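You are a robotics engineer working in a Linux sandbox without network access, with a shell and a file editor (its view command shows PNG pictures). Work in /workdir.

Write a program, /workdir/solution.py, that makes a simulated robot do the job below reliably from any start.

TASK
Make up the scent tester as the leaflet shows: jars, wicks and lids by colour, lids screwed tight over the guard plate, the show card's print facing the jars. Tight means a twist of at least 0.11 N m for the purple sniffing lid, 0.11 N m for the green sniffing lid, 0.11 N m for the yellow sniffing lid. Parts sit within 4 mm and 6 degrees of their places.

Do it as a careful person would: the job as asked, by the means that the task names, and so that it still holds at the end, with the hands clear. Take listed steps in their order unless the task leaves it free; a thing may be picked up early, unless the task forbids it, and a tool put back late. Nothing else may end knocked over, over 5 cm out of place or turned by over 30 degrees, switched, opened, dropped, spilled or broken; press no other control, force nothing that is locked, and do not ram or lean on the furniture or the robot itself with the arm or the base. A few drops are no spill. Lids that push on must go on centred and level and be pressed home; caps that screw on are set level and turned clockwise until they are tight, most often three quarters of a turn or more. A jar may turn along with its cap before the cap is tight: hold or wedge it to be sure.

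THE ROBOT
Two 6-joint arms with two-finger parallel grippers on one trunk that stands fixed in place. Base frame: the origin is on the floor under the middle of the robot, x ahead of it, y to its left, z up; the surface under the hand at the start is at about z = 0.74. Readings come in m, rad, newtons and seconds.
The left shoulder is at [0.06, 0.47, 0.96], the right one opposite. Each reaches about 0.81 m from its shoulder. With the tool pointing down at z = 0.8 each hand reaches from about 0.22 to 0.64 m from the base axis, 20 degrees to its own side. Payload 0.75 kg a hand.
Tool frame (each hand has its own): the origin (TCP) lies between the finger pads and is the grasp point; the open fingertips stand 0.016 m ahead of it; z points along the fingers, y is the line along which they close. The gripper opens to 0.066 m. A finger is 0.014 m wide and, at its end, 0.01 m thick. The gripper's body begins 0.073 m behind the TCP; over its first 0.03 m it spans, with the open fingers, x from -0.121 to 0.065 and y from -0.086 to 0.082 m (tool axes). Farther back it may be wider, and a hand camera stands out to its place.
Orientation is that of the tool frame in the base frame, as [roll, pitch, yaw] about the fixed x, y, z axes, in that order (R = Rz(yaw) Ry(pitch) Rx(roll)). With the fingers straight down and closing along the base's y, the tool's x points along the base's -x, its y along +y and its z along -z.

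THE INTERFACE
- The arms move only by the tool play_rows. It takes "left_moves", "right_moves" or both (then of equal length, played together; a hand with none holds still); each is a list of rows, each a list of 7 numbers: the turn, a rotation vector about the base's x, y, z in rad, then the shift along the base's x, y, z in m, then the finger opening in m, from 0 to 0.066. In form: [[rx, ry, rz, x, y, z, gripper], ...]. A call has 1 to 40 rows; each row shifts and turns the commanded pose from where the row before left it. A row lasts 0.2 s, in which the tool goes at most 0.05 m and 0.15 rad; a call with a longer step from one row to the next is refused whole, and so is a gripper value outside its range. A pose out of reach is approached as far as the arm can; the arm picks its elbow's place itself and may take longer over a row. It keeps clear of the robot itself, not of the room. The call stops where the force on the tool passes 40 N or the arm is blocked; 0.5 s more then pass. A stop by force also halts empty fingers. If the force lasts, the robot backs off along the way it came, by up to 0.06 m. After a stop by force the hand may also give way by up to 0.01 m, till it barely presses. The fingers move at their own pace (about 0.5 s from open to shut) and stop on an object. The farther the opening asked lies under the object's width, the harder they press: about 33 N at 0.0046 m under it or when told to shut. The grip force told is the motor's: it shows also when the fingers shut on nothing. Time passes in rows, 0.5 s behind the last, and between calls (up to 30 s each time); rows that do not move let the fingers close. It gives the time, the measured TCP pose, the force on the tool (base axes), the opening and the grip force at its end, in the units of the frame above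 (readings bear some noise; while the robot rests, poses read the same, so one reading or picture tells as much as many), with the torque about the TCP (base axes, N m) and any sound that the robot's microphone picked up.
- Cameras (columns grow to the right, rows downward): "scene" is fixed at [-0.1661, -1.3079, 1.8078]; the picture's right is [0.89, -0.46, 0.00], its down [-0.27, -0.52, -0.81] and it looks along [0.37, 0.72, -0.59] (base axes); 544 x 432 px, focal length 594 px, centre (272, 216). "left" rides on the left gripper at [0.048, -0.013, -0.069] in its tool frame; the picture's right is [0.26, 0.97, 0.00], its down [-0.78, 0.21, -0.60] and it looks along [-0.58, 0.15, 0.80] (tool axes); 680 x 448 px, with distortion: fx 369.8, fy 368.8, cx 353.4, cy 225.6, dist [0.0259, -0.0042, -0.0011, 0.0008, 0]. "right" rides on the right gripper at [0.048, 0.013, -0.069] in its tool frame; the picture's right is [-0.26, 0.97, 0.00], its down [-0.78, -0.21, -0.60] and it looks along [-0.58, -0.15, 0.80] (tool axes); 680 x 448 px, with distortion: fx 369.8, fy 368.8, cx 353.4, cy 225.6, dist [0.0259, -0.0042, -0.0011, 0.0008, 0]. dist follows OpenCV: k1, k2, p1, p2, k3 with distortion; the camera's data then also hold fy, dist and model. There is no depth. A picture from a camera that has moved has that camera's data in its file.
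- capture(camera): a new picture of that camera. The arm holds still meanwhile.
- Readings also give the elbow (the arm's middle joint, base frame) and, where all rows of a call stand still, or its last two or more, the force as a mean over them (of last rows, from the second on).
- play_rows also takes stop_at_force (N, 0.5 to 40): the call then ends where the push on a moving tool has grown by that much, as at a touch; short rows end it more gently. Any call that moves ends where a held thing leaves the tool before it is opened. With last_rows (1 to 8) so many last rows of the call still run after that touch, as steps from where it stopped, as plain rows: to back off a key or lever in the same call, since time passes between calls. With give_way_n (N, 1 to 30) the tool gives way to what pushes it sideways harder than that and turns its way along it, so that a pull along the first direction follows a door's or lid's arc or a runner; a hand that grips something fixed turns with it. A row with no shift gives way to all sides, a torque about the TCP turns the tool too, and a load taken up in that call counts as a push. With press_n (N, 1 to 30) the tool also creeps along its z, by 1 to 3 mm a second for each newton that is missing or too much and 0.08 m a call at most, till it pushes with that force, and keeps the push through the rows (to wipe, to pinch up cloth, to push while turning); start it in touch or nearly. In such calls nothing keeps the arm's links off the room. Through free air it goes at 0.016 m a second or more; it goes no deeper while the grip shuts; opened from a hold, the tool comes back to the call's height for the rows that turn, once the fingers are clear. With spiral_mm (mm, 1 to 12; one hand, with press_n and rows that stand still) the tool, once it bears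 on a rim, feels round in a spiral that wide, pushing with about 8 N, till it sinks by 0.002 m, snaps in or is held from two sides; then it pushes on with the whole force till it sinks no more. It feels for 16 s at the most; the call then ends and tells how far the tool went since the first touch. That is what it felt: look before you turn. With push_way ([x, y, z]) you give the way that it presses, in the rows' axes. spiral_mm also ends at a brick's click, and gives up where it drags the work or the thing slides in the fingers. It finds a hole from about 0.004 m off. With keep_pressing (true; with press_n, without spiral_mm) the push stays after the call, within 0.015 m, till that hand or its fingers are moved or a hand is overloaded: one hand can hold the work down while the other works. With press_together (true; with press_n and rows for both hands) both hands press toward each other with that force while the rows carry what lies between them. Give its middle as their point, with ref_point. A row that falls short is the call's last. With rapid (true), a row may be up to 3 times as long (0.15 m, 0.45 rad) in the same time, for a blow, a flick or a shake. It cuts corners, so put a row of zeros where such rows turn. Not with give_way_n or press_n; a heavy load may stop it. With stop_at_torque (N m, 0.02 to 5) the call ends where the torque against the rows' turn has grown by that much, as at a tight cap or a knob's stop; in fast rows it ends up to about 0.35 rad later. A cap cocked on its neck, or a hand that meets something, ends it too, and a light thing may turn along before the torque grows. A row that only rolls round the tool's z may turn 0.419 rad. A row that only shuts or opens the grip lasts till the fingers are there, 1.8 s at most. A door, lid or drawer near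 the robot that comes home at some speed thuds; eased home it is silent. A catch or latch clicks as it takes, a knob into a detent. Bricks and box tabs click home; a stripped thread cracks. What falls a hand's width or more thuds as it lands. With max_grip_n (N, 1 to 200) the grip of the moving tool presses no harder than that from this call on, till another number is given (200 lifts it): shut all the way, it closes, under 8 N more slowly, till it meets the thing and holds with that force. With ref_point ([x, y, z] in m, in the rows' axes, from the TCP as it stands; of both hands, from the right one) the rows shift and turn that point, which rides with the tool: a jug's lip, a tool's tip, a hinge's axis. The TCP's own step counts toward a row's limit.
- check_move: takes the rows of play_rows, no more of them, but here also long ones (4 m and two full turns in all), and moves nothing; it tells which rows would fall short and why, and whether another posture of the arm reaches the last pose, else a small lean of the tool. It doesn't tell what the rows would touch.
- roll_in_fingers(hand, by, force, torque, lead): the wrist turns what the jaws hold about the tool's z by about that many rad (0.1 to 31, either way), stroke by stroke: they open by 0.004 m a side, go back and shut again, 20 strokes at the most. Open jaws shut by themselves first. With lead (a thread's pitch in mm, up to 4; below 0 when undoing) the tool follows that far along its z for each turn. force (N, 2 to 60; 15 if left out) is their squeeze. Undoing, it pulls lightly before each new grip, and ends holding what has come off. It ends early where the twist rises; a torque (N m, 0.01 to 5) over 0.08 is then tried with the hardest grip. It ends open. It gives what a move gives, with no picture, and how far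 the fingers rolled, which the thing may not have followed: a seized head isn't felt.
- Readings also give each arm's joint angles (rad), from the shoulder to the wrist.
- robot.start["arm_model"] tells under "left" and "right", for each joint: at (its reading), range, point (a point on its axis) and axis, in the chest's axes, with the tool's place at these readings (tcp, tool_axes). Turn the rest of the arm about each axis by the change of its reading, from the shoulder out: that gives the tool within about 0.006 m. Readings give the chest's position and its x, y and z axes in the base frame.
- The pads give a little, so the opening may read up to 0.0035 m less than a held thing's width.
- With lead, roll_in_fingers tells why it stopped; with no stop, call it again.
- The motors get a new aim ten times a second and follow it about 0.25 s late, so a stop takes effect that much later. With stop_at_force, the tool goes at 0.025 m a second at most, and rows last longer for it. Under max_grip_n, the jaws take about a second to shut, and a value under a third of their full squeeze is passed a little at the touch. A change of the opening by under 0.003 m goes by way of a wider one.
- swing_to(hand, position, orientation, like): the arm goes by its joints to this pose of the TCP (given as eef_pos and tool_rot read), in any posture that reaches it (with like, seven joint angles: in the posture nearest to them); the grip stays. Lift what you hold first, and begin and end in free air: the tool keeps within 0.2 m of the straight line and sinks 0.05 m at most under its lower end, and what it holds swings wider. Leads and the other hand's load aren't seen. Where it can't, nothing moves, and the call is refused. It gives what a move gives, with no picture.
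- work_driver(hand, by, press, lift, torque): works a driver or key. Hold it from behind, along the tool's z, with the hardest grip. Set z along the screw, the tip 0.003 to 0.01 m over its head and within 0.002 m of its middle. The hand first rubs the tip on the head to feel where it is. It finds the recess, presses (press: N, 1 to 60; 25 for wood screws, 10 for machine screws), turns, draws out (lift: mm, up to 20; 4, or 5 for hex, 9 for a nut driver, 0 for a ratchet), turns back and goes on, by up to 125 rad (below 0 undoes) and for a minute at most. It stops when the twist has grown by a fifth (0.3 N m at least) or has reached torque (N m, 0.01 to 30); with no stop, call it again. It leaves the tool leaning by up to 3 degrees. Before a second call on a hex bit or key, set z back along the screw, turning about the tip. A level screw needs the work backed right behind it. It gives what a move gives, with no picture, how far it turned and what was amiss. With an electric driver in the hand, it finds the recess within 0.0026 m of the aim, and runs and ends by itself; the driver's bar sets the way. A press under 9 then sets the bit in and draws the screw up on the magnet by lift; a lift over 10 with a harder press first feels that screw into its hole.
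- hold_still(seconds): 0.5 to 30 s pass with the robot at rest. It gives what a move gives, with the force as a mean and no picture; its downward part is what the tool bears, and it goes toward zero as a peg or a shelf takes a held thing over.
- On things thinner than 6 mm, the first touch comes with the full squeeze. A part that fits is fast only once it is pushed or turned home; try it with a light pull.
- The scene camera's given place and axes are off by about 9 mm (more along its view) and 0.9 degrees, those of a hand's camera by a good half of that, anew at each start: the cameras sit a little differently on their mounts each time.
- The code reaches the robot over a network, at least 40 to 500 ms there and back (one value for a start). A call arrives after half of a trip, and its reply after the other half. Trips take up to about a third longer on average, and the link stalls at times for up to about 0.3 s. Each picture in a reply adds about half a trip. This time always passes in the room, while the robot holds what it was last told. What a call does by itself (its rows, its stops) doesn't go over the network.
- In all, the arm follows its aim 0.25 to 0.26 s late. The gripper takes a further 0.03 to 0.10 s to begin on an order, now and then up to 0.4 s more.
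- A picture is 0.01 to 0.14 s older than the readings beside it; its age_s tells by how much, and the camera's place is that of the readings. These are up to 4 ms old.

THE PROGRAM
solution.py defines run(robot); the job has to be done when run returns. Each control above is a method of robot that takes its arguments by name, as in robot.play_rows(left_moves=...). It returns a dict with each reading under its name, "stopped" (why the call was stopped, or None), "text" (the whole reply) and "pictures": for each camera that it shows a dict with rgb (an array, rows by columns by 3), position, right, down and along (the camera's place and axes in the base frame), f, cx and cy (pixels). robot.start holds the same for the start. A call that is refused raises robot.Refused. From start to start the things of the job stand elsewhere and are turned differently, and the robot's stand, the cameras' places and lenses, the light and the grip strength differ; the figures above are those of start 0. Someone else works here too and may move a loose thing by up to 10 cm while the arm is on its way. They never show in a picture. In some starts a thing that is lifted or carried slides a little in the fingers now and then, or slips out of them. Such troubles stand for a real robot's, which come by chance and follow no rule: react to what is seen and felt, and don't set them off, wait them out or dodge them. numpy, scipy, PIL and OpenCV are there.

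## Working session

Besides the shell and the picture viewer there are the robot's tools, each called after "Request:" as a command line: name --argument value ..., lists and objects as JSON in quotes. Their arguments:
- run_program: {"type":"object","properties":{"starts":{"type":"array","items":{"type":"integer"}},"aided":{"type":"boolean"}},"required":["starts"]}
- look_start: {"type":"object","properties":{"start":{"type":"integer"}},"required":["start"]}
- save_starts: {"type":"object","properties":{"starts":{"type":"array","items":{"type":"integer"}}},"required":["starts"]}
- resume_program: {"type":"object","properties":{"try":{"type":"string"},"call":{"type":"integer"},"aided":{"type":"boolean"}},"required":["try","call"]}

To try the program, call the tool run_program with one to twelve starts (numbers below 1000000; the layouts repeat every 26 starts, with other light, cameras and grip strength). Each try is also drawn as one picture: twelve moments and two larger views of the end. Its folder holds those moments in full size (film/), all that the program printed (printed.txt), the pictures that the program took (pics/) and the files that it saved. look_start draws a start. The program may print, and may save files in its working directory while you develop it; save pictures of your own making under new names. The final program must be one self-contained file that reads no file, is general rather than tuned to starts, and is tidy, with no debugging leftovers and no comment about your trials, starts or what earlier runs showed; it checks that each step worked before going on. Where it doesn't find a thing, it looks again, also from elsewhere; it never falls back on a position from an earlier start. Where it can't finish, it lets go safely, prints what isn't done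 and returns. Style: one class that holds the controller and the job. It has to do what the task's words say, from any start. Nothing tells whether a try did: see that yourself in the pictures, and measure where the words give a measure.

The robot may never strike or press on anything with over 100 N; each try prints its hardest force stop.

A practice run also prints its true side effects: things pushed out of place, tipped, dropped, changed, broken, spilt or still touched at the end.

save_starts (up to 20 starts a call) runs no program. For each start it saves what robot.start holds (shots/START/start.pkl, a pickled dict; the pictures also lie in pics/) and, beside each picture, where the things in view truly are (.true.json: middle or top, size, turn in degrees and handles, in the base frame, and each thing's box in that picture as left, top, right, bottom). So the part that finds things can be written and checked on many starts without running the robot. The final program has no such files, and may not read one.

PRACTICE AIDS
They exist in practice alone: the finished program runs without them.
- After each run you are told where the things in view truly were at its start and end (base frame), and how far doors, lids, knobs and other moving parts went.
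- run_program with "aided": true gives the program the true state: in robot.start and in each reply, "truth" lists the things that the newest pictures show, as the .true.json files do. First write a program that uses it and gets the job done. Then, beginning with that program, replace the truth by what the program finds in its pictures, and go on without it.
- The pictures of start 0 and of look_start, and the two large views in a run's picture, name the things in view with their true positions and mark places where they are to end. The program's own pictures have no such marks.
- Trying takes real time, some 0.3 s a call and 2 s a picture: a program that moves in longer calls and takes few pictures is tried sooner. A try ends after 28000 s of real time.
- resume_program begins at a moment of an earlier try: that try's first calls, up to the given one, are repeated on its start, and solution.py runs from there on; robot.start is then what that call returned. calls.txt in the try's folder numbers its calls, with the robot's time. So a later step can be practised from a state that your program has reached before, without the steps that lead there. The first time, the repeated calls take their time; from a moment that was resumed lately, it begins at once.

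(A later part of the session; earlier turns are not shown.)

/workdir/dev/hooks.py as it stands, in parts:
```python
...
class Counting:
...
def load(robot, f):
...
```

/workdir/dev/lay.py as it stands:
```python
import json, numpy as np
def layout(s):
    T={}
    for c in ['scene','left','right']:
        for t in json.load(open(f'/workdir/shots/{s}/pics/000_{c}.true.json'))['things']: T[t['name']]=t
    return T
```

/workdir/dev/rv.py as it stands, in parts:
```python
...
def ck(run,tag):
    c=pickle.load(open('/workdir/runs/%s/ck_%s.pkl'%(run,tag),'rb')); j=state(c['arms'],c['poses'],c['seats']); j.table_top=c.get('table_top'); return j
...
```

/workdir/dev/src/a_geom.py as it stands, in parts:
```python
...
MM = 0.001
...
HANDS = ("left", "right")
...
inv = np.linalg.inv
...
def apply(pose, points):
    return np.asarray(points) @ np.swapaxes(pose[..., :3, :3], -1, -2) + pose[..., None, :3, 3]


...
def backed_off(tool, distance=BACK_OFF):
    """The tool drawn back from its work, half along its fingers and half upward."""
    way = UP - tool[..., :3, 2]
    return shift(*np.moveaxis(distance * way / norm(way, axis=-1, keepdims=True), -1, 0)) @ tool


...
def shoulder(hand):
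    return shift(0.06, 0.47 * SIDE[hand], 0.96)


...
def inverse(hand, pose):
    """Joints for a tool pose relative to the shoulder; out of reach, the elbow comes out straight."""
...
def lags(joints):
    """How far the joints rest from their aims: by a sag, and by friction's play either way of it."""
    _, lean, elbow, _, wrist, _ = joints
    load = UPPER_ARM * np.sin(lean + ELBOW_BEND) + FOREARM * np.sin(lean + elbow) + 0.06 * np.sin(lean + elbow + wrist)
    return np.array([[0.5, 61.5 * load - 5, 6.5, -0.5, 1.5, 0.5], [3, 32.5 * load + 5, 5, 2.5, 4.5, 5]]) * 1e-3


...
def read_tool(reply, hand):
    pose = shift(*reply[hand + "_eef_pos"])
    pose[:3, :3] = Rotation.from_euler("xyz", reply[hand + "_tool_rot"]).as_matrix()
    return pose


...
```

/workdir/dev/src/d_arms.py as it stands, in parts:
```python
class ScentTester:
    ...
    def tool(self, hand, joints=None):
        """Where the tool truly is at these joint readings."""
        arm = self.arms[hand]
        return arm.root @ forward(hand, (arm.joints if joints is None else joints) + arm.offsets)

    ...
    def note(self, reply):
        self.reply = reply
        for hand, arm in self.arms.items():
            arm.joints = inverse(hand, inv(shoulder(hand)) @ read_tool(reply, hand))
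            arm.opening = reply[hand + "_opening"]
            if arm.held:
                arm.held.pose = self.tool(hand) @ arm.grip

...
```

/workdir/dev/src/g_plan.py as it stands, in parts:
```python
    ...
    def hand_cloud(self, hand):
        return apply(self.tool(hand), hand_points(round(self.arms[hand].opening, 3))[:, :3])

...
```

```bash
cd /workdir/dev; cat hooks.py rv.py sv.py t_plan.py build.py lg.sh sumry.sh; ls; ls /workdir /workdir/runs 2>/dev/null | tail -30
```

```text
import pickle, time, os, traceback
np.set_printoptions(linewidth=220, formatter={'float': lambda v: '%6.2f' % v})
LOG = open('log.txt', 'w', buffering=1)
def log(*a): print(*a, file=LOG)
class Counting:
    def __init__(s, robot): s.r = robot; s.start = robot.start; s.Refused = robot.Refused; s.n = 0; s.pics = 0; s.clock = 0; s.truth = {}; s.tr(robot.start)
    def tr(s, d):
        t = d.get('truth', []); t = t['things'] if isinstance(t, dict) else t
        for x in t: s.truth[x['name']] = x
    def __getattr__(s, k):
        def f(**kw):
            s.n += 1; d = getattr(s.r, k)(**kw); s.clock = d.get('clock', s.clock); s.tr(d)
            if k == 'capture': s.pics += 1
            if d.get('stopped'): log('   STOP', s.n, d['stopped'])
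            if 'sound' in d.get('text', '').lower() or 'heard' in d.get('text', '').lower(): log('   SOUND', s.n, [l for l in d['text'].split('\n') if 'sound' in l.lower() or 'heard' in l.lower()])
            return d
        return f
def st(v): return 'r[%5.1f %5.1f %5.1f] t[%6.1f %6.1f %6.1f]' % (*(v[:3] / DEG), *(v[3:] / MM))
def wrap(name, after):
    f = getattr(ScentTester, name, None)
    if f is None: return
    def g(self, *a, **k):
        pre = {n: t.pose for n, t in self.things.items()}
        try: r = f(self, *a, **k)
        except RuntimeError as e:
            if not getattr(e, 'seen', 0): log('!!', self.robot.n, name, e); e.seen = 1
            raise
        m = after(self, r, pre, *a, **k)
        if m: log('%4d p%-3d %6.1f %s %s' % (self.robot.n, self.robot.pics, self.robot.clock, name, m))
        return r
    setattr(ScentTester, name, g)
def _fit(s, r, pre, t, views, *a, **k): s.last = r; s.nfit = getattr(s, 'nfit', 0) + 1
def _look(s, r, pre, hand):
    s.view = r; s.nfit = 0
    os.makedirs('v', exist_ok=True)
    pickle.dump(dict(hand=hand, camera=r.camera, joints=r.joints, focal=r.focal, centre=r.centre, distortion=r.distortion, arms={h: {k: (v.name if k == 'held' and v else v) for k, v in vars(a).items()} for h, a in s.arms.items()}, poses=pre, seats={n: t.seat for n, t in s.things.items()}, n=s.robot.n), open('v/%03d.pkl' % s.robot.pics, 'wb'))
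def lastfit(s): return 'share %.2f met %d n%d' % (s.last.share, s.last.met, s.nfit)
def fm(s, h): return 'F%s M%s' % (np.array(s.reply[h + '_force']), np.array(s.reply[h + '_moment']))
PLAYS = []
def _play(s, r, pre, h, aims, **k):
    a = s.arms[h]
    if len(aims): PLAYS.append((s.robot.n, h, aims[-1], a.joints, a.held.kind if a.held else None, a.bias))
def _follow(s, r, pre, h, W, pace=0.04, free=True):
    PLAYS[-1] += (W[-1], free, len(W))
def _wt(s, r, pre, h):
    lid = [t for t in s.parts if t.kind == 'lid' and not t.tight][0]; p = apply(inv(s.base.pose @ lid.home), apply(s.tool(h), [(0, 0, PINCH)]))[0] / MM
    return '%.2f turned %.1f g %.0f p %s' % (r, lid.turned, s.reply[h + '_finger_force'], p.round(1))
def tilt(T): return np.arcsin(-T[2, 0]) / DEG
wrap('fit', _fit); wrap('look', _look); wrap('play', _play); wrap('follow', _follow); wrap('wrist_torque', _wt)
wrap('see_base', lambda s, r, pre, h, w: '%s %s %s' % (h, bool(r), lastfit(s) if hasattr(s, 'last') else ''))
wrap('solve_calibration', lambda s, r, pre, x: str(r) if len(r) in (8, 16) or r.max() > 8 else '')
wrap('locate', lambda s, r, pre, t, *a: '%s %s %s' % (t.name, r, '' if t.pose is None else '%s %.0f up %.1f' % (t.pose[:3, 3] / MM, heading(t.pose) / DEG, t.pose[2, 2])))
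wrap('sight', lambda s, r, pre, t, *a: '%s %s %s%s' % (t.name, lastfit(s), st(difference(t.pose, pre[t.name])), '' if t.seat is None else ' seat ' + st(as_step(inv(t.home) @ t.seat @ turn('z', -heading(t.seat))))))
wrap('measure_held', lambda s, r, pre, h, v: '%s %s %s' % (s.arms[h].held.name, lastfit(s), st(as_step(inv(s.tool(h) @ shift(z=PINCH)) @ s.arms[h].held.pose @ inv(pre[s.arms[h].held.name]) @ s.tool(h) @ shift(z=PINCH)))))
wrap('settle', lambda s, r, pre, h, g, p, *a, **k: st(s.error(h, g, p)))
wrap('slide', lambda s, r, pre, h, g, **k: '%s Fz %.0f' % (st(s.error(h, g)), s.reply[h + '_force'][2]))
wrap('travel', lambda s, r, pre, h, g: '%s %s q%s' % (h, st(s.error(h, g)), s.arms[h].joints))
wrap('fingers', lambda s, r, pre, h, w, *a: '%.1f -> %.1f %.1fN' % (w / MM, s.arms[h].opening / MM, s.reply[h + '_finger_force']))
wrap('lower', lambda s, r, pre, h, home: '%s %s %.1f' % (s.arms[h].held.name, r, s.height_over(h, home) / MM))
wrap('plan', lambda s, r, pre, t: '======== %s %s cost %.1f %s ' % (t.name, r.hand, r.cost, 'direct' if r.stop is None else 'table' if r.taker is None else 'air') + ('held' if r.grasp is None else 'tilt %.0f w %.0f sq %s' % (tilt(t.grasps.held[r.grasp]), t.grasps.width[r.grasp] / MM, t.grasps.square[r.grasp])))
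def _where(s, h, home):
    a = s.arms[h]; e = -s.error(h, home, a.grip[:3, 3])[3:] / MM; e[2] -= a.held.guide / MM; return '(%.1f %.1f %.1f)' % tuple(e)
_sink0, _jig0 = ScentTester.sink, ScentTester.jiggle
def _jig(s, h, home): s.trail.append(_where(s, h, home)); _jig0(s, h, home)
def _sink(s, h, home, height, limit):
    s.trail = []; r = _sink0(s, h, home, height, limit); t = s.arms[h].held
    log('%4d p%-3d %6.1f sink %s to %.0f %s n=%d %s' % (s.robot.n, s.robot.pics, s.robot.clock, t.name, (height - t.guide) / MM, r, len(s.trail), ' '.join(s.trail + [_where(s, h, home)]))); return r
ScentTester.sink, ScentTester.jiggle = _sink, _jig
wrap('anchor', lambda s, r, pre, h: '%s %s' % (h, ((s.arms[h].aim + lags(s.arms[h].joints)[0] - s.arms[h].joints) * 1e3)))
wrap('plan_stroke', lambda s, r, pre, t: '======== %s %s n %d tilt %.0f' % (t.name, r[0], len(r[1]), tilt(r[1][0])))
def _adv(s, r, pre, part):
    pickle.dump(PLAYS, open('plays.pkl', 'wb')); pickle.dump(dump(s), open('ck_%04d.pkl' % s.robot.n, 'wb'))
    return 'CK %s done %s cpu %.0f' % (part.name, s.is_done(part), time.process_time())
wrap('advance', _adv); wrap('recover', lambda s, r, pre: 'ok'); wrap('calibrate', lambda s, r, pre: _adv(s, r, pre, s.parts[0]))
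def dump(s): return dict(table_top=s.table_top, n=s.robot.n, pics=s.robot.pics, arms={h: {k: (v.name if k == 'held' and v else v) for k, v in vars(a).items()} for h, a in s.arms.items()}, poses={n: t.pose for n, t in s.things.items()}, seats={n: t.seat for n, t in s.things.items()}, extra={n: {k: v for k, v in vars(t).items() if k in ('turned', 'tight')} for n, t in s.things.items()})
def save(s, tag):
    pickle.dump(dump(s), open('ck_%s.pkl' % tag.replace(' ', '_'), 'wb')); log('CHECKPOINT', tag, s.robot.n)
def load(robot, f):
    c = pickle.load(open('/workdir/runs/' + f, 'rb'))
    start = robot.start; robot.start = pickle.load(open('/workdir/shots/0/start.pkl', 'rb')); s = ScentTester(robot); robot.start = start
    for n, t in s.things.items():
        t.pose, t.seat = c['poses'].get(n), c['seats'].get(n); vars(t).update({k: v for k, v in c.get('extra', {}).get(n, {}).items() if k in ('turned', 'tight')})
    for h, a in c['arms'].items(): vars(s.arms[h]).update(a)
    for a in s.arms.values():
        a.held = s.things[a.held] if a.held else None
        if hasattr(a, 'sag'): a.aim = a.aim + a.sag
    s.unsurveyed = False; s.calibrated = True; s.table_top = c.get('table_top', s.table_top)
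    robot.n = c['n']; s.play('left', [], rest=1); return s
def finish(s):
    s.run()
def guarded(robot, f):
    try: f()
    except Exception: log(traceback.format_exc()); print(traceback.format_exc()[-400:])
    pickle.dump(PLAYS, open('plays.pkl', 'wb')); print(robot.n, 'calls', robot.pics, 'pics', 'cpu %.0f' % time.process_time())
def run(robot):
    robot = Counting(robot); guarded(robot, ScentTester(robot).run)
import build,pickle,glob,sys,time
exec(build.source())
np.set_printoptions(linewidth=200,formatter={'float':lambda v:'%6.2f'%v})
def st(v): return 'r[%5.1f %5.1f %5.1f] t[%6.1f %6.1f %6.1f]' % (*(v[:3] / DEG), *(v[3:] / MM))
THINGS=make_things()
def state(arms,poses,seats):
    j=ScentTester.__new__(ScentTester); j.things={n:Record(**vars(t)) for n,t in THINGS.items()}
    for n,t in j.things.items(): t.pose=poses.get(n); t.seat=seats.get(n)
    j.parts=[t for t in j.things.values() if t.grasps]; j.base=j.things['base']
    j.unsurveyed=False; j.calibrated=any(a.get("calibrated",poses.get("card") is not None) for a in arms.values()); j.arms={h:Record(**a) for h,a in arms.items()}
    for a in j.arms.values(): a.held=j.things[a.held] if a.held else None
    return j
def ck(run,tag):
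    c=pickle.load(open('/workdir/runs/%s/ck_%s.pkl'%(run,tag),'rb')); j=state(c['arms'],c['poses'],c['seats']); j.table_top=c.get('table_top'); return j
def view(run,p):
    d=pickle.load(open('/workdir/runs/%s/v/%03d.pkl'%(run,p),'rb')); j=state(d['arms'],d['poses'],d['seats'])
    F=[f for f in sorted(glob.glob('/workdir/runs/%s/pics/*.png'%run),key=lambda f:int(f.split('/')[-1].split('_')[0])) if '/000_' not in f]
    N=len(glob.glob('/workdir/runs/%s/v/*.pkl'%run))
    w=Record(hand=d['hand'],raw=cv2.imread(F[len(F)-N+p-1])[...,::-1].copy(),joints=d['joints'],distortion=d['distortion'],focal=d['focal'],centre=d['centre']); j.develop(w); return j,w
def draw(j,w,fits=(),z=2,names=()):
    im=cv2.resize((255*np.clip(w.rgb[...,::-1]/230,0,1)**.7).astype(np.uint8),None,fx=z,fy=z,interpolation=cv2.INTER_CUBIC)
    for c in cv2.findContours(cv2.resize((w.open>.5).astype(np.uint8),None,fx=z,fy=z),cv2.RETR_LIST,cv2.CHAIN_APPROX_NONE)[0]: cv2.polylines(im,[c],True,(255,200,0),1)
    dot=lambda u,c:cv2.circle(im,tuple(int(16*((a+.5)*z-.5)) for a in u),20,c,-1,cv2.LINE_AA,4)
    for t,f in list(fits)+[(j.things[n],None) for n in names]:
        P=t.pose if f is None else f.pose; i=j.visible_edges(t,P,w)[0]; ok=set()
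        if f is not None and f.expected:
            k=0
            for tr in f.traces:
                if tr[0] is w: ok=set(tr[4][abs(f.miss[k:k+len(tr[4])])<1])
                k+=len(tr[4])
        for a,u in zip(i,pixels_of(w,P,t.shape.edges.point[i])): dot(u,(0,255,0) if a in ok else (0,0,255))
    return im
def auto(run,p,z=2,crop=None,extra=()):
    j,w=view(run,p); fits=[]; h=w.hand
    for a in j.arms.values():
        if a.held: fits.append((a.held,j.fit(a.held,[w],a.held.pose,IN_FINGERS*(1 if a is j.arms[h] else 2),j.tool(h if a is j.arms[h] else OTHER[h])@shift(z=PINCH))))
    for n in ['base']+list(extra):
        if j.things[n].pose is not None: fits.append((j.things[n],j.fit(j.things[n],[w],j.things[n].pose,NEAR)))
    print(run,p,[(t.name,round(f.share,2),f.met) for t,f in fits]); im=draw(j,w,fits,z)
    return im if crop is None else im[crop[2]*z:crop[3]*z,crop[0]*z:crop[1]*z]
def sheet(ims,cols=2):
    ims=ims+[0*ims[0]]*(-len(ims)%cols); cv2.imwrite('/tmp/o.png',np.vstack([np.hstack(ims[i:i+cols]) for i in range(0,len(ims),cols)]))
from rv import *
def survey_of(run):
    tag=sorted(glob.glob('/workdir/runs/%s/ck_*'%run))[1].split('ck_')[1][:-4]; j=ck(run,tag); n=pickle.load(open('/workdir/runs/%s/ck_%s.pkl'%(run,tag),'rb'))['pics']
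    V=[]
    for p in range(n-7,n+1):
        k,w=view(run,p); k.calibrated=True; k.develop(w); V.append(w)
    return j,V
import build,time,sys,pickle
from lay import layout
exec(build.source())
np.set_printoptions(linewidth=200,formatter={'float':lambda v:'%6.2f'%v})
TN={'base':'tester base','card':'teal show card','plate':'guard plate',**{c+' jar':c+' scent jar' for c in COLOURS},**{c+' wick':c+' scent wick' for c in COLOURS},**{c+' lid':c+' sniffing lid' for c in COLOURS}}
def tpose(t): return shift(*t['centre'][:2],TABLE+(.006 if 'card' in t['name'] else 0))@turn('z',t['yaw']*DEG)
def scene(s):
    j=ScentTester(Record(start=pickle.load(open('/workdir/shots/0/start.pkl','rb')))); T=layout(s)
    for n,t in TN.items(): j.things[n].pose=tpose(T[t])
    j.things['holder'].pose=j.things['card'].pose@shift(z=-.006)
    P=np.vstack([apply(t.pose,t.shape.corners) for t in j.others(None)]); pl=apply(j.things['plate'].pose,j.things['plate'].shape.corners); B=j.things['base'].pose
    mid=P[abs(P[:,1]-(B[1,3]-.06))<.21]
    j.things['leaflet'].pose=shift(max(.68,mid[:,0].max()+.015),B[1,3]-.06,TABLE)@turn('z',-np.pi/2)
    j.things['left neighbour'].pose=shift(.55,P[:,1].max()+.05,TABLE); j.things['right neighbour'].pose=shift(.55,P[:,1].min()-.05,TABLE)@np.diag([1,-1,1,1.])
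    for h in HANDS: j.arms[h].joints=j.joints_for(h,shift(0.25, 0.42 * SIDE[h], 1.02) @ pointing_down(0, 0))
    x0={5:.42,8:.37}.get(s,.32); j.table_top=np.stack(grid((x0,.75),(P[:,1].min()-.03,P[:,1].max()+.03)),-1); j.unsurveyed=False
    return j
def tilt(T): return round(np.arcsin(-T[2,0])/DEG)
if __name__=='__main__':
  for s in (range(26) if len(sys.argv)<2 else map(int,sys.argv[1:])):
    j=scene(s); out=[]; t0=time.time()
    for th in j.parts:
        n=th.name; txt=n[0]+n.split()[-1][0]+':'
        for k in range(3):
            try: p=j.plan(th)
            except RuntimeError: txt+='FAIL'; break
            txt+='%s%d%s%s'%(p.hand[0].upper(),tilt(th.grasps.held[p.grasp]),'n' if th.grasps.width[p.grasp]<.035 and th.kind!='wick' and th.kind!='card' else '','' if th.grasps.square[p.grasp] else 's')
            if p.taker is not None: txt+='~%d(%.0f)'%(tilt(th.grasps.held[p.taker]),p.cost); break
            if p.stop is None: txt+='(%.0f)'%p.cost; break
            txt+='>'; th.pose=p.stop
        th.pose=j.base.pose@th.home
        if th.kind=='lid':
            try: h,S=j.plan_stroke(th); txt+='@%s%d/%d'%(h[0].upper(),tilt(S[0]),len(S))
            except RuntimeError: txt+='@FAIL'
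        out.append(txt)
    print(s,' '.join(out[:7] if 0 else out),'%.0fs'%(time.time()-t0),flush=True)
import glob,sys
def source(): return ''.join(open(f).read() for f in sorted(glob.glob('/workdir/dev/src/[a-z]_*.py')))
if __name__=='__main__':
    open('/workdir/solution.py','w').write(source()+''.join('\n'+open(f).read() for f in sys.argv[1:]))
#!/bin/bash
# usage: lg.sh RUN FROM TO [exclude-regex]
sed -E 's/ +/ /g; s/^ //; s/\[ /[/g; s/-0\.0\b/0/g; s/ 0\.0\b/ 0/g; s/\[0\.0\b/[0/g' /workdir/runs/$1/log.txt | awk -v a=$2 -v b=$3 '($1+0>=a && $1+0<=b)||(($1=="!!"||$1=="STOP"||$1=="SOUND") && $2>=a && $2<=b)' | grep -vE "${4:-XXXX}" | cut -d' ' -f1,2,4- | cut -c1-150
#!/bin/bash
# usage: sumry.sh RUNNO [max lines]
for d in /workdir/runs/$1_start*; do echo "== $(basename $d) $(tail -1 $d/calls.txt | cut -d' ' -f1-3)"; grep -E '^!!|STOP|SOUND|Error|sink.*(False|n=[1-9])' $d/log.txt | sed -E 's/ +/ /g; s/ p[0-9]+ [0-9.]+ sink//' | cut -c1-150 | head -${2:-14}; done
ba0.py
build.py
cal0.py
cal1.py
cal2.py
carve.py
carve2.py
col0.py
col1.py
e1.py
e10.py
e2.py
e3.py
e4.py
e5.py
e6.py
e7.py
e8.py
e9.py
ed.py
fg0.py
fg1.py
fit0.py
fr0.py
fr1.py
fr2.py
fr3.py
hooks.py
kin.py
lay.py
lg.sh
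mont.py
old
rv.py
src
src_019
sumry.sh
sv.py
t_base.py
t_c.py
t_card.py
t_card2.py
t_dim.py
t_id.py
t_kin.py
t_m.py
t_n.py
t_plan.py
t_plate.py
t_vis.py
t_vis1.py
t_vis2.py
t_vis3.py
t_vis4.py
vis0.py
xlib.py
010_start0
010_start1
010_start15
011_start15
012_start15
013_start15
014_start15
015_start15
016_start15
017_start1
017_start15
018_start0
018_start1
018_start2
019_start0
019_start17
019_start2
019_start25
019_start4
019_start5
020_start0
020_start2
020_start4
020_start5
021_start0
021_start21
021_start22
021_start4
021_start5
021_start8
```

```bash
cd /workdir/dev; ./lg.sh 021_start4 570 625 | head -70; sed -n '595,606p' /workdir/runs/021_start4/calls.txt | cut -c1-400; (timeout 500 python3 t_plan.py | awk '{print $1, $(NF-1), $NF}' | tr '\n' ';')
```

```text
570 p118 slide r[0 0.5 -0.3] t[-0.2 0.8 -1.0] Fz 3
571 p118 settle r[0 0.1 0.1] t[-0.2 0 -1.8]
572 p118 fingers 0 -> 2.1 32.6N
573 p118 slide r[0.1 -0.5 0.2] t[1.4 -0.1 1.2] Fz -5
574 p119 measure_held card share 0.96 met 49 n1 r[-0.1 0.3 -0.4] t[0.3 -0.5 -0.7]
574 p119 advance CK card done False cpu 80
574 p119 plan ======== card right cost 4.2 air held
575 p119 travel right r[-0.3 -0.1 -0.2] t[-1.8 -0.2 0.8] q[1.43 0.73 1.13 -0.95 1.32 1.74]
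576 p119 travel left r[-0.1 0.3 0.2] t[-1.0 -1.7 1.4] q[0.55 0.21 1.75 0.62 1.11 -1.22]
578 p121 measure_held card share 0.81 met 43 n13 r[0.5 -12.6 -0.9] t[2.4 1.5 -3.9]
578 p121 sight card share 0.94 met 107 n14 r[0 0.1 -0.1] t[0.9 -2.2 -0.4]
579 p121 travel left r[0.2 0 -0.2] t[1.0 0 0.7] q[1.06 0.37 1.30 -0.39 1.20 1.17]
580 p122 sight card share 0.97 met 73 n1 r[0.8 0 0.3] t[0.6 3.2 0.6]
581 p122 slide r[0.4 -0.1 0.1] t[0.5 -0.2 -1.6] Fz 3
581 p122 settle r[0.4 -0.1 0.1] t[0.8 -0.2 -2.6]
582 p123 sight card share 0.94 met 76 n1 r[0 0 0.1] t[0.8 -0.3 1.2]
583 p123 slide r[0.1 0 -0.1] t[-0.6 -1.2 -0.7] Fz 3
584 p123 settle r[0.1 0.1 -0.1] t[0.5 -0.4 -1.5]
585 p123 fingers 0 -> 1.6 33.6N
587 p123 fingers 17.9 -> 18.2 0.0N
591 p123 fingers 34.2 -> 34.1 0.1N
595 p123 fingers 50.1 -> 50.1 0.1N
599 p123 fingers 66.0 -> 66.2 0.0N
603 p123 fingers 66.0 -> 66.2 0.1N
607 p123 fingers 66.0 -> 66.2 0.1N
611 p123 fingers 66.0 -> 66.2 0.1N
615 p123 fingers 66.0 -> 66.2 0.1N
619 p123 fingers 66.0 -> 66.2 0.0N
623 p123 fingers 66.0 -> 66.2 0.0N
595 1167.8 s play_rows
596 1169.2 s play_rows
597 1170.1 s play_rows
598 1171.5 s play_rows
599 1172.6 s play_rows
600 1173.5 s play_rows
601 1174.9 s play_rows
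602 1176.0 s play_rows
603 1177.0 s play_rows
604 1178.3 s play_rows
605 1179.4 s play_rows
606 1180.3 s play_rows
0 cc:R7(1) 9s;1 cc:R30(3) 3s;2 cc:R38(3) 4s;3 cc:R0s(2) 4s;4 cc:R52s~23(12) 4s;5 cc:R7s(7) 6s;6 cc:R15(1) 9s;7 cc:R7(1) 4s;8 cc:R-30s(4) 7s;9 cc:R15s(3) 7s;10 cc:R-7(1) 4s;11 cc:R23(2) 6s;12 cc:R23(2) 9s;13 cc:R23(2) 7s;14 cc:R0s(1) 9s;15 cc:R23(2) 4s;16 cc:R0(1) 10s;17 cc:R-22~23(6) 9s;18 cc:R0(1) 9s;19 cc:R0(1) 5s;20 cc:R15(1) 8s;21 cc:R30(2) 5s;22 cc:R0(1) 4s;23 cc:R7(1) 4s;24 cc:R15(1) 9s;25 cc:R0s~30(6) 7s;
```

```bash
cd /workdir/dev; cat > x1.py <<'E'
def run(robot):
    robot = Counting(robot)
    for h in HANDS:
        print(h, robot.start[h+'_eef_pos'], robot.start[h+'_tool_rot'], robot.start[h+'_joint angles'], robot.start[h+'_elbow'])
    for h in HANDS:
        w = robot.start[h+'_opening'] if h=='right' else 0.0
        for d in ([0,0,.02],[0,0,-.02],[0,.02,0],[0,-.02,0],[.02,0,0],[-.02,0,0]):
            r = robot.check_move(**{h+'_moves': [[0,0,0]+d+[w]]*2})
            print(h, d, r['text'][:260].replace('\n',' | '))
    for c in ('scene',): robot.capture(camera=c)
    for d in ([0,-.02,0],[0,0,.02],[-.02,0,0]):
        r = robot.play_rows(right_moves=[[0,0,0]+d+[.03]]*2)
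        print(d, r['right_eef_pos'], r['stopped'], r['text'][:300].replace('\n',' | '))
E
python3 build.py hooks.py x1.py
```

```text
(no output)
```

Request:
resume_program --try "021_start4" --call 587 --aided true

```text
start 4: the program ran to its end; ended at 1178 s after 16 calls; force stops 1, the hardest at 40 N; side effects: scent card on the floor; picture: runs/022_start4/film.png
truly, at the start (base frame, m): tester base middle [0.448, -0.035, 0.754], turned 85.0 degrees; purple scent jar middle [0.659, 0.216, 0.77], turned 54.0 degrees; purple scent wick middle [0.591, 0.175, 0.762], turned -137.0 degrees; green scent jar middle [0.373, 0.125, 0.77], turned 0.0 degrees; green scent wick middle [0.501, 0.243, 0.762], turned 113.0 degrees; yellow scent jar middle [0.666, 0.12, 0.77], turned -14.0 degrees; yellow scent wick middle [0.336, 0.189, 0.762], turned -122.0 degrees; guard plate middle [0.59, -0.008, 0.747], turned -86.0 degrees; teal show card middle [0.659, -0.226, 0.801], turned -89.0 degrees; purple sniffing lid middle [0.368, -0.308, 0.748], turned 87.0 degrees; green sniffing lid middle [0.367, -0.196, 0.748], turned 128.0 degrees; yellow sniffing lid middle [0.525, -0.238, 0.748], turned -63.0 degrees; small left-foot grey bear slipper middle [0.387, 0.461, 0.773], turned -88.0 degrees; card holder middle [0.66, -0.226, 0.752], turned -89.0 degrees; purple size ticket middle [0.541, 0.455, 0.767], turned -90.0 degrees; ticket holder middle [0.595, 0.455, 0.75], turned -90.0 degrees
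truly, at the end (base frame, m): tester base middle [0.48, -0.043, 0.754], turned 96.0 degrees; purple scent jar middle [0.497, -0.108, 0.782], turned 6.0 degrees; purple scent wick middle [0.496, -0.109, 0.788], turned -177.0 degrees; green scent jar middle [0.489, -0.042, 0.782], turned -83.0 degrees; green scent wick middle [0.488, -0.043, 0.788], turned 63.0 degrees; yellow scent jar middle [0.482, 0.023, 0.782], turned -84.0 degrees; yellow scent wick middle [0.483, 0.023, 0.788], turned -111.0 degrees; guard plate middle [0.488, -0.042, 0.792], turned -83.0 degrees; teal show card middle [0.395, -0.106, 0.001], turned -47.0 degrees; purple sniffing lid middle [0.497, -0.108, 0.813], turned -150.0 degrees; green sniffing lid middle [0.364, -0.005, 0.748], turned 42.0 degrees; card holder middle [0.651, -0.218, 0.752], turned -109.0 degrees
left [0.375, 0.0304, 1.0046] [-2.841, 0.305, -2.5] [1.07, 0.463, 0.0, 1.159, -0.347, 1.269, 1.726] [0.1473, 0.3051, 1.2017]
right [0.2967, 0.0576, 0.9382] [2.557, 0.754, 2.3] [1.426, 0.78, 0.0, 1.033, -0.941, 1.368, 2.253] [0.0939, -0.2179, 1.1345]
left [0, 0, 0.02] every row is in reach
left [0, 0, -0.02] every row is in reach
left [0, 0.02, 0] every row is in reach
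left [0, -0.02, 0] every row is in reach
left [0.02, 0, 0] every row is in reach
left [-0.02, 0, 0] every row is in reach
right [0, 0, 0.02] every row is in reach
right [0, 0, -0.02] every row is in reach
right [0, 0.02, 0] every row is in reach
right [0, -0.02, 0] every row is in reach
right [0.02, 0, 0] every row is in reach
right [-0.02, 0, 0] every row is in reach
[0, -0.02, 0] [0.2957, 0.0207, 0.9313] None clock: 1175.2 | left_eef_pos: [0.3749, 0.0302, 1.0042] | left_tool_rot: [-2.843, 0.305, -2.501] | left_force: [-2.5, 5.0, -1.4] | left_moment: [-0.06, 0.02, -0.03] | left_opening: 0.0001 | left_finger_force: 22.9 | left_joint angles: [1.07, 0.463, 0.0, 1.159, -0.347, 1.267, 1.726] | left_elbow: [0.1473, 0.3051, 1.2
[0, 0, 0.02] [0.296, 0.0189, 0.9677] None clock: 1176.4 | left_eef_pos: [0.3749, 0.0301, 1.0042] | left_tool_rot: [-2.843, 0.305, -2.501] | left_force: [-2.2, 5.4, -0.6] | left_moment: [-0.07, 0.02, 0.0] | left_opening: 0.0001 | left_finger_force: 22.7 | left_joint angles: [1.07, 0.463, 0.0, 1.159, -0.347, 1.267, 1.726] | left_elbow: [0.1473, 0.3051, 1.201
[-0.02, 0, 0] [0.2594, 0.0225, 0.9719] None clock: 1177.5 | left_eef_pos: [0.3749, 0.03, 1.0043] | left_tool_rot: [-2.843, 0.305, -2.501] | left_force: [-1.7, 4.9, -0.5] | left_moment: [-0.11, 0.0, -0.02] | left_opening: 0.0001 | left_finger_force: 23.0 | left_joint angles: [1.07, 0.464, 0.0, 1.159, -0.347, 1.269, 1.726] | left_elbow: [0.1473, 0.3051, 1.2017
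```

```bash
cd /workdir/dev; cat > x1.py <<'E'
def run(robot):
    robot = Counting(robot)
    s = load(robot, '021_start4/ck_0574.pkl')
    for h, a in s.arms.items():
        a.held = None; a.aim = a.joints - lags(a.joints)[0]
    s.arms['right'].width = .02; s.arms['left'].width = 0
    T = s.tool('right'); print(T.round(3)); print(s.tool('left').round(3))
    way = backed_off(T)[:3,3]-T[:3,3]; print(way)
    print('clouds', cKDTree(s.hand_cloud('left')).query(s.hand_cloud('right'))[0].min())
    r = robot.check_move(right_moves=[[0,0,0]+list(way/4)+[.02]]*4); print(r['text'])
    for k in range(4):
        r = robot.play_rows(right_moves=[[0,0,0]+list(way/4)+[.02]]+[[0]*6+[.02]]); s.note(r)
        print(r['right_eef_pos'], r['right_force'], r['stopped'], r['text'].split('\n')[-1][:200], cKDTree(s.hand_cloud('left')).query(s.hand_cloud('right'))[0].min())
    robot.capture(camera='scene')
    print(r['text'])
E
python3 build.py hooks.py x1.py; python3 - <<'E'
import pickle,numpy as np
np.set_printoptions(precision=3,suppress=True,linewidth=200)
P=pickle.load(open('/workdir/runs/021_start4/plays.pkl','rb'))
for p in P:
    if 583<=p[0]<=600: print(p[0],p[1],p[2],p[3])
E
```

```text
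583 left [ 1.028  0.423  1.357 -0.412  1.091  1.2  ] [ 1.029  0.424  1.361 -0.41   1.096  1.195]
584 left [ 1.033  0.414  1.356 -0.411  1.089  1.197] [ 1.032  0.425  1.361 -0.412  1.096  1.199]
586 right [ 1.428  0.704  1.124 -0.948  1.311  1.736] [ 1.429  0.732  1.131 -0.949  1.313  1.735]
588 right [ 1.473  0.63   1.06  -0.919  1.415  1.662] [ 1.429  0.73   1.129 -0.947  1.322  1.726]
590 right [ 1.428  0.702  1.122 -0.946  1.321  1.726] [ 1.429  0.731  1.125 -0.946  1.324  1.725]
592 right [ 1.474  0.629  1.057 -0.92   1.423  1.653] [ 1.429  0.732  1.124 -0.946  1.326  1.726]
594 right [ 1.429  0.704  1.117 -0.945  1.324  1.726] [ 1.429  0.732  1.123 -0.946  1.326  1.726]
596 right [ 1.474  0.631  1.052 -0.919  1.427  1.653] [ 1.429  0.731  1.126 -0.946  1.323  1.727]
598 right [ 1.429  0.703  1.119 -0.946  1.321  1.727] [ 1.429  0.73   1.127 -0.947  1.322  1.728]
600 right [ 1.473  0.629  1.054 -0.918  1.424  1.653] [ 1.428  0.73   1.125 -0.944  1.323  1.726]
```

Request:
resume_program --try "021_start4" --call 587 --aided true

```text
start 4: the program ran to its end; ended at 1179 s after 7 calls; force stops 0; side effects: scent card on the floor; picture: runs/023_start4/film.png
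truly, at the start (base frame, m): tester base middle [0.448, -0.035, 0.754], turned 85.0 degrees; purple scent jar middle [0.659, 0.216, 0.77], turned 54.0 degrees; purple scent wick middle [0.591, 0.175, 0.762], turned -137.0 degrees; green scent jar middle [0.373, 0.125, 0.77], turned 0.0 degrees; green scent wick middle [0.501, 0.243, 0.762], turned 113.0 degrees; yellow scent jar middle [0.666, 0.12, 0.77], turned -14.0 degrees; yellow scent wick middle [0.336, 0.189, 0.762], turned -122.0 degrees; guard plate middle [0.59, -0.008, 0.747], turned -86.0 degrees; teal show card middle [0.659, -0.226, 0.801], turned -89.0 degrees; purple sniffing lid middle [0.368, -0.308, 0.748], turned 87.0 degrees; green sniffing lid middle [0.367, -0.196, 0.748], turned 128.0 degrees; yellow sniffing lid middle [0.525, -0.238, 0.748], turned -63.0 degrees; small left-foot grey bear slipper middle [0.387, 0.461, 0.773], turned -88.0 degrees; card holder middle [0.66, -0.226, 0.752], turned -89.0 degrees; purple size ticket middle [0.541, 0.455, 0.767], turned -90.0 degrees; ticket holder middle [0.595, 0.455, 0.75], turned -90.0 degrees
truly, at the end (base frame, m): tester base middle [0.48, -0.043, 0.754], turned 96.0 degrees; purple scent jar middle [0.497, -0.108, 0.782], turned 6.0 degrees; green scent jar middle [0.489, -0.042, 0.782], turned -83.0 degrees; green scent wick middle [0.488, -0.043, 0.788], turned 63.0 degrees; yellow scent jar middle [0.482, 0.023, 0.782], turned -84.0 degrees; yellow scent wick middle [0.483, 0.023, 0.788], turned -111.0 degrees; guard plate middle [0.488, -0.042, 0.792], turned -83.0 degrees; teal show card middle [0.395, -0.106, 0.001], turned -47.0 degrees; purple sniffing lid middle [0.497, -0.108, 0.813], turned -150.0 degrees; green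 sniffing lid middle [0.364, -0.005, 0.748], turned 42.0 degrees; yellow sniffing lid middle [0.489, 0.081, 0.748], turned -22.0 degrees; card holder middle [0.651, -0.218, 0.752], turned -109.0 degrees
[[ -0.50   0.34   0.80   0.29]
 [  0.54   0.84  -0.03   0.07]
 [ -0.68   0.41  -0.60   0.94]
 [  0.00   0.00   0.00   1.00]]
[[ -0.76  -0.50   0.42   0.38]
 [ -0.56   0.83  -0.01   0.04]
 [ -0.34  -0.25  -0.91   1.01]
 [  0.00   0.00   0.00   1.00]]
[ -0.02   0.00   0.04]
clouds 0.010445951979850498
every row is in reach
[0.2914, 0.058, 0.9425] [0.0, -4.6, -4.8] None stops so far: 1, the hardest at 40 N 0.01792468298243954
[0.2859, 0.0586, 0.9486] [0.4, -1.8, -4.8] None stops so far: 1, the hardest at 40 N 0.016840742802061867
[0.2804, 0.059, 0.9584] [0.7, -1.3, -4.7] None stops so far: 1, the hardest at 40 N 0.01916026104335429
[0.2753, 0.0602, 0.97] [0.7, -0.4, -5.2] None stops so far: 1, the hardest at 40 N 0.015959715247203316
clock: 1178.1
left_eef_pos: [0.3752, 0.0295, 1.0054]
left_tool_rot: [-2.84, 0.304, -2.498]
left_force: [-2.8, 5.5, -2.2]
left_moment: [-0.14, -0.14, -0.01]
left_opening: 0.066
left_finger_force: 0.1
left_joint angles: [1.07, 0.464, 0.0, 1.154, -0.346, 1.271, 1.728]
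left_elbow: [0.1473, 0.3051, 1.2017]
right_eef_pos: [0.2753, 0.0602, 0.97]
right_tool_rot: [2.578, 0.773, 2.316]
right_force: [0.7, -0.4, -5.2]
right_moment: [0.14, -0.06, 0.15]
right_opening: 0.0199
right_finger_force: 0.0
right_joint angles: [1.466, 0.764, 0.0, 0.955, -0.929, 1.47, 2.182]
right_elbow: [0.087, -0.2181, 1.1326]
right joints allow a turn about the tool's z of: [0.873, -0.349]
chest position: [-0.0, 0.0001, 0.9599]
chest axes: [[1.0, 0.0, 0.0], [0.0, 1.0, 0.0], [0.0, 0.0, 1.0]]
stops so far: 1, the hardest at 40 N
```

```bash
cd /workdir/dev; python3 - <<'E'
from rv import *
R={'left_eef_pos':[0.375, 0.0304, 1.0046],'left_tool_rot':[-2.841, 0.305, -2.5],'right_eef_pos':[0.2967, 0.0576, 0.9382],'right_tool_rot':[2.557, 0.754, 2.3]}
for h in HANDS: print(h, inverse(h, inv(shoulder(h))@read_tool(R,h)))
j=ck('021_start4','0574')
for h,q in (('left',[1.032,0.425,1.361,-0.412,1.096,1.199]),('right',[1.429,0.732,1.131,-0.949,1.313,1.735])):
    j.arms[h].joints=np.array(q); print(h); print(j.tool(h), j.arms[h].offsets)
j.arms['right'].opening=.018
print(cKDTree(j.hand_cloud('left')).query(j.hand_cloud('right'))[0].min())
L=j.hand_cloud('left'); Rr=j.hand_cloud('right'); d,i=cKDTree(L).query(Rr); k=d.argmin(); print(apply(inv(j.tool('right')),Rr[k:k+1])/MM, apply(inv(j.tool('left')),L[i[k]:i[k]+1])/MM)
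E
grep -n 'STOP\|anchor' /workdir/runs/021_start4/log.txt | head; grep -n swing /workdir/runs/021_start4/calls.txt | head -3; grep -c . /workdir/runs/021_start4/calls.txt; cat /workdir/runs/021_start4/printed.txt | head -20
```

```text
left [  1.07   0.46   1.16  -0.35   1.27   1.73]
right [  1.43   0.78   1.03  -0.94   1.37   2.25]
left
[[ -0.89  -0.01   0.46   0.40]
 [ -0.01   1.00  -0.00   0.06]
 [ -0.46  -0.01  -0.89   0.97]
 [  0.00   0.00   0.00   1.00]] [ -0.00   0.00  -0.00  -0.04   0.04  -0.01]
right
[[ -0.61   0.00   0.80   0.29]
 [  0.00   1.00  -0.00   0.06]
 [ -0.80   0.00  -0.61   0.94]
 [  0.00   0.00   0.00   1.00]] [  0.01  -0.01   0.00  -0.02  -0.02  -0.00]
0.011915792017637719
[[-121.00 -11.00 -94.00]] [[ 30.00 -12.00 -154.80]]
1:   1 p0      1.3 anchor left [ -0.29   0.08   0.49  -0.04  -3.41  -0.26]
2:   2 p0      2.3 anchor right [ -0.16   0.29  -0.04   0.55   1.92  -0.21]
1:1 1.3 s swing_to
2:2 2.3 s swing_to
633
Hitch: the plate isn't where it was.
Hitch: the purple lid doesn't sit right.
Hitch: it found no way there; nothing moved.
Hitch: it found no way there; nothing moved.
Hitch: it found no way there; nothing moved.
Hitch: it found no way there; nothing moved.
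Hitch: it found no way there; nothing moved.
Hitch: it found no way there; nothing moved.
Hitch: it found no way there; nothing moved.
Hitch: it found no way there; nothing moved.
Hitch: it found no way there; nothing moved.
Hitch: it found no way there; nothing moved.
Hitch: it found no way there; nothing moved.
Hitch: it found no way there; nothing moved.
Hitch: it found no way there; nothing moved.
Hitch: it found no way there; nothing moved.
Hitch: it found no way there; nothing moved.
Hitch: it found no way there; nothing moved.
Not done: card.
649 calls 123 pics cpu 84
```

View /workdir/runs/023_start4/film.png

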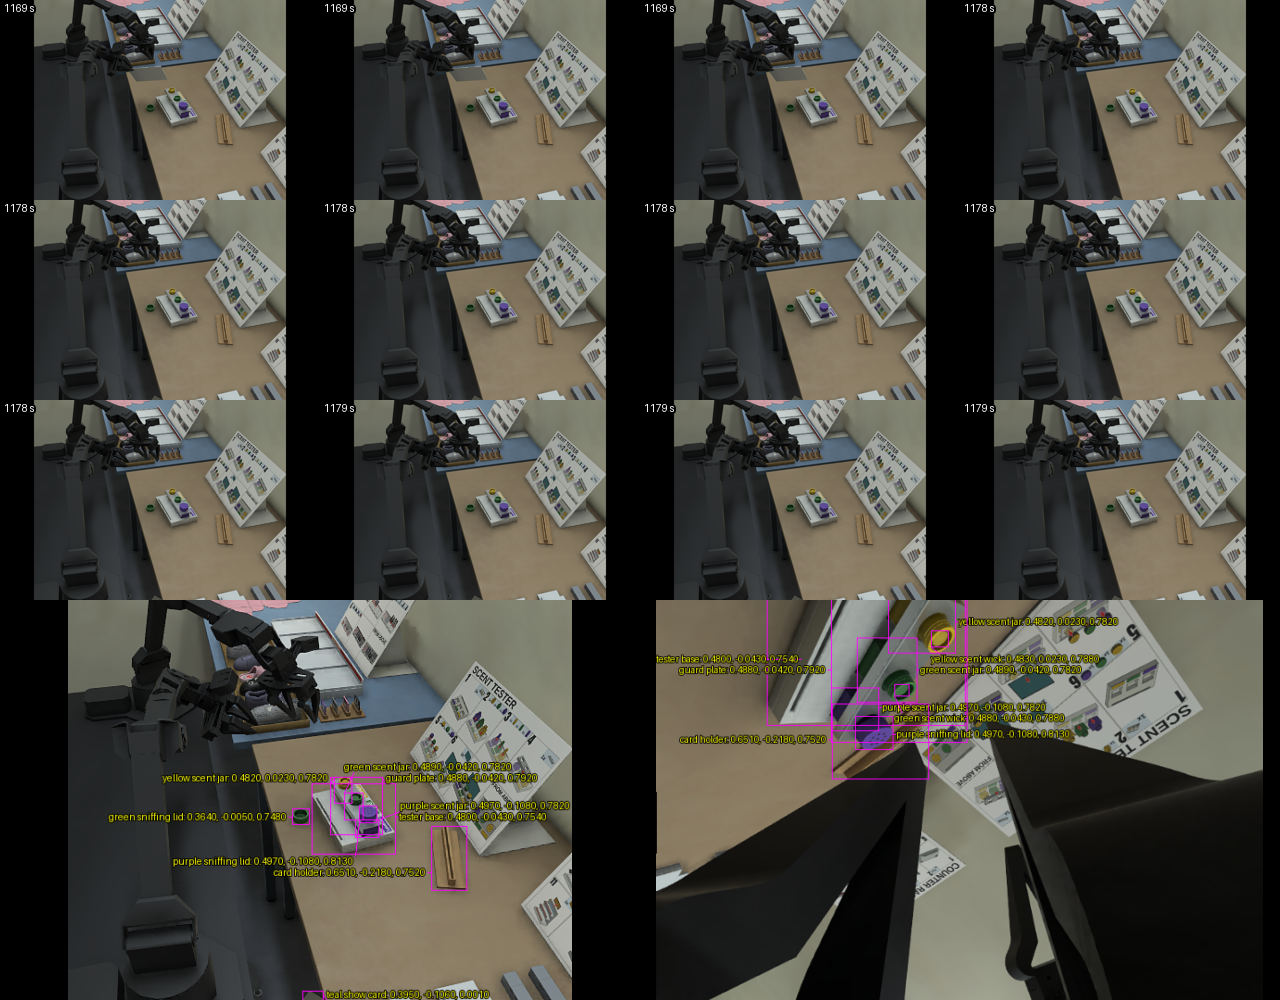

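```bash
cd /workdir/dev; ./lg.sh 021_start5 305 345 | head -40; ./lg.sh 021_start22 505 530 | head -30; ./lg.sh 021_start21 515 600 'slide|settle|fingers|travel' | head -70
```

```text
306 p87 settle r[-0.2 0.3 0] t[0.2 0 0.1]
307 p88 sight base share 0.97 met 85 n1 r[-0.1 0 0] t[0.4 0.1 -0.3]
307 p88 measure_held purple lid share 1.00 met 41 n2 r[-0.1 0.6 -0.1] t[0 0 -0.1]
312 p88 settle r[0.2 -0.1 -0.1] t[0.7 0.7 2.8]
313 p88 slide r[0 -0.1 0.1] t[0.4 0.4 2.1] Fz 2
313 p88 sink purple lid to -4 True n=0 (-0.4 -0.4 -5.7)
314 p88 slide r[0 -0.1 0.1] t[0.2 0.3 -2.1] Fz 4
314 p88 sink purple lid to -8 True n=0 (-0.2 -0.3 -5.7)
315 p88 lower purple lid True 0.5
317 p88 fingers 53.0 -> 53.1 0.2N
319 p88 fingers 66.0 -> 66.0 0.1N
320 p89 sight base share 0.99 met 96 n1 r[0.1 0 0] t[0.1 -0.6 0.4]
320 p89 sight purple lid share 1.00 met 62 n2 r[0.2 0.3 0] t[-0.5 0.2 1.0] seat r[-0.2 -0.4 0] t[0.5 -0.2 6.7]
320 p89 advance CK purple lid done False cpu 59
320 p89 plan_stroke ======== purple lid right n 19 tilt 23
321 p89 travel right r[0.1 -0.1 0.3] t[0.7 1.4 0.7] q[0.56 0.99 0.69 0.30 1.23 -1.12]
322 p90 locate base False 
!! 322 the base isn't where it was
324 p90 fingers 66.0 -> 66.0 0.1N
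326 p90 fingers 66.0 -> 66.0 0.1N
326 p90 recover ok
327 p90 travel right r[-0.2 0 0.2] t[-3.0 -1.1 -0.7] q[0.29 -0.52 2.19 -0.05 1.44 0.23]
328 p90 travel left r[-0.2 -0.2 -0.2] t[-1.7 0 2.6] q[1.03 0.30 1.36 -0.09 1.40 0.48]
330 p91 travel left r[0 0.1 0] t[-0.2 0.7 -2.0] q[0.73 0.12 1.52 0.01 1.59 0.66]
332 p92 travel left r[0 0.1 0.3] t[-0.8 0 0.9] q[0.65 0.47 1.13 -0.03 1.41 -0.12]
334 p93 travel left r[-0.2 -0.2 0.1] t[-0.1 -0.2 1.2] q[0.77 0.68 0.77 -0.19 1.66 1.28]
336 p94 travel left r[0.2 0 0.1] t[-4.0 0.7 -1.5] q[0.27 -0.52 2.19 -0.05 1.48 0.30]
337 p94 travel right r[-0.1 -0.2 0.2] t[2.0 -0.5 -1.2] q[0.94 0.13 1.62 -0.08 1.27 0.28]
339 p95 travel right r[-0.1 0.4 -0.2] t[-0.7 0.3 -0.6] q[0.56 0.02 1.69 -0.01 1.48 0.39]
341 p96 travel right r[-0.1 0 0.1] t[0.2 -0.5 2.8] q[0.54 0.37 1.32 -0.01 1.28 -0.33]
343 p97 travel right r[0 -0.2 -0.1] t[1.1 -0.3 1.6] q[0.63 0.47 1.14 -0.18 1.43 1.08]
344 p98 locate base True [497.24 -96.54 739.54] 177 up 1.0
344 p98 advance CK purple lid done False cpu 69
344 p98 plan_stroke ======== purple lid right n 19 tilt 23
345 p98 travel right r[0.1 0.4 0] t[-1.8 -0.1 2.3] q[0.56 1.00 0.68 0.29 1.23 -1.13]
506 p115 settle r[-0.3 0.3 0.3] t[0.1 -0.1 -2.0]
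507 p116 sight base share 0.81 met 108 n1 r[0 0 0.1] t[-0.1 -0.2 0.1]
508 p117 measure_held card share 0.98 met 46 n33 r[-2.0 0.6 -0.3] t[-0.8 -2.8 10.8]
509 p117 settle r[-0.1 0.4 0.1] t[0 0.2 -0.3]
510 p117 slide r[0.3 -0.1 0.1] t[0.4 0.4 2.0] Fz -1
510 p117 sink card to -3 True n=0 (-0.6 -1.1 -5.4)
511 p117 slide r[-0.3 0.3 0.1] t[-1.6 -0.4 -2.1] Fz 1
511 p117 sink card to -8 True n=0 (2.1 1.1 -5.9)
512 p117 slide r[-0.2 0.1 -0.2] t[-0.4 -1.4 -1.2] Fz 4
512 p117 sink card to -18 True n=0 (0.7 1.8 -16.9)
512 p117 lower card True -0.9
514 p117 fingers 17.9 -> 17.8 0.0N
516 p117 fingers 66.0 -> 65.9 0.1N
517 p118 locate base False 
!! 517 the base isn't where it was
519 p118 fingers 66.0 -> 65.9 0.1N
521 p118 fingers 66.0 -> 65.9 0.1N
523 p118 fingers 66.0 -> 65.9 0.0N
525 p118 fingers 66.0 -> 65.9 0.0N
525 p118 recover ok
526 p118 travel left r[0 0.6 -0.5] t[1.2 -0.1 -0.9] q[0.29 -0.55 2.21 -0.05 1.47 0.36]
527 p118 travel right r[0 0.3 0] t[-2.0 0 -0.9] q[0.30 -0.53 2.20 -0.08 1.45 0.30]
518 p108 wrist_torque 0.35 turned 13.2 g 14 p [0.20 0.90 10.00]
523 p109 sight base share 0.98 met 147 n1 r[0.1 0 -0.1] t[-0.1 0.1 0]
523 p109 sight yellow lid share 1.00 met 68 n2 r[-0.1 0.6 0] t[0.3 -0.1 0.9] seat r[-1.3 -0.5 0] t[0.2 0.8 1.8]
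523 p109 advance CK yellow lid done True cpu 66
523 p109 plan ======== card right cost 2.0 direct tilt 23 w 3 sq True
525 p110 locate card True [586.31 -333.54 746.02] 88 up 1.0
!! 525 the card isn't where it was
529 p110 recover ok
529 p110 plan ======== card right cost 2.3 direct tilt 23 w 3 sq True
531 p111 locate card False 
!! 531 the card isn't where it was
535 p111 recover ok
553 p119 locate card True [590.29 -278.45 744.72] -90 up 1.0
553 p119 advance CK card done False cpu 71
553 p119 plan ======== card right cost 2.0 direct tilt 23 w 3 sq True
555 p120 locate card True [586.80 -334.96 746.04] 87 up 1.0
!! 555 the card isn't where it was
559 p120 recover ok
559 p120 plan ======== card right cost 2.3 direct tilt 23 w 3 sq True
561 p121 locate card False 
!! 561 the card isn't where it was
565 p121 recover ok
583 p129 locate card True [589.48 -279.32 744.44] -90 up 1.0
583 p129 advance CK card done False cpu 75
583 p129 plan ======== card right cost 2.0 direct tilt 23 w 3 sq True
585 p130 locate card True [585.32 -311.53 746.01] -90 up 1.0
!! 585 the card isn't where it was
589 p130 recover ok
589 p130 plan ======== card right cost 2.0 direct tilt 23 w 3 sq True
591 p131 sight card share 0.74 met 67 n1 r[0 -0.1 -0.2] t[-0.1 3.8 0]
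593 p132 sight card share 0.74 met 71 n1 r[0 0.2 0] t[0 4.4 0]
598 p133 measure_held card share 0.96 met 45 n3 r[1.2 -7.4 -0.2] t[-5.8 2.0 8.9]
598 p133 advance CK card done False cpu 76
598 p133 plan ======== card right cost 5.2 air held
```

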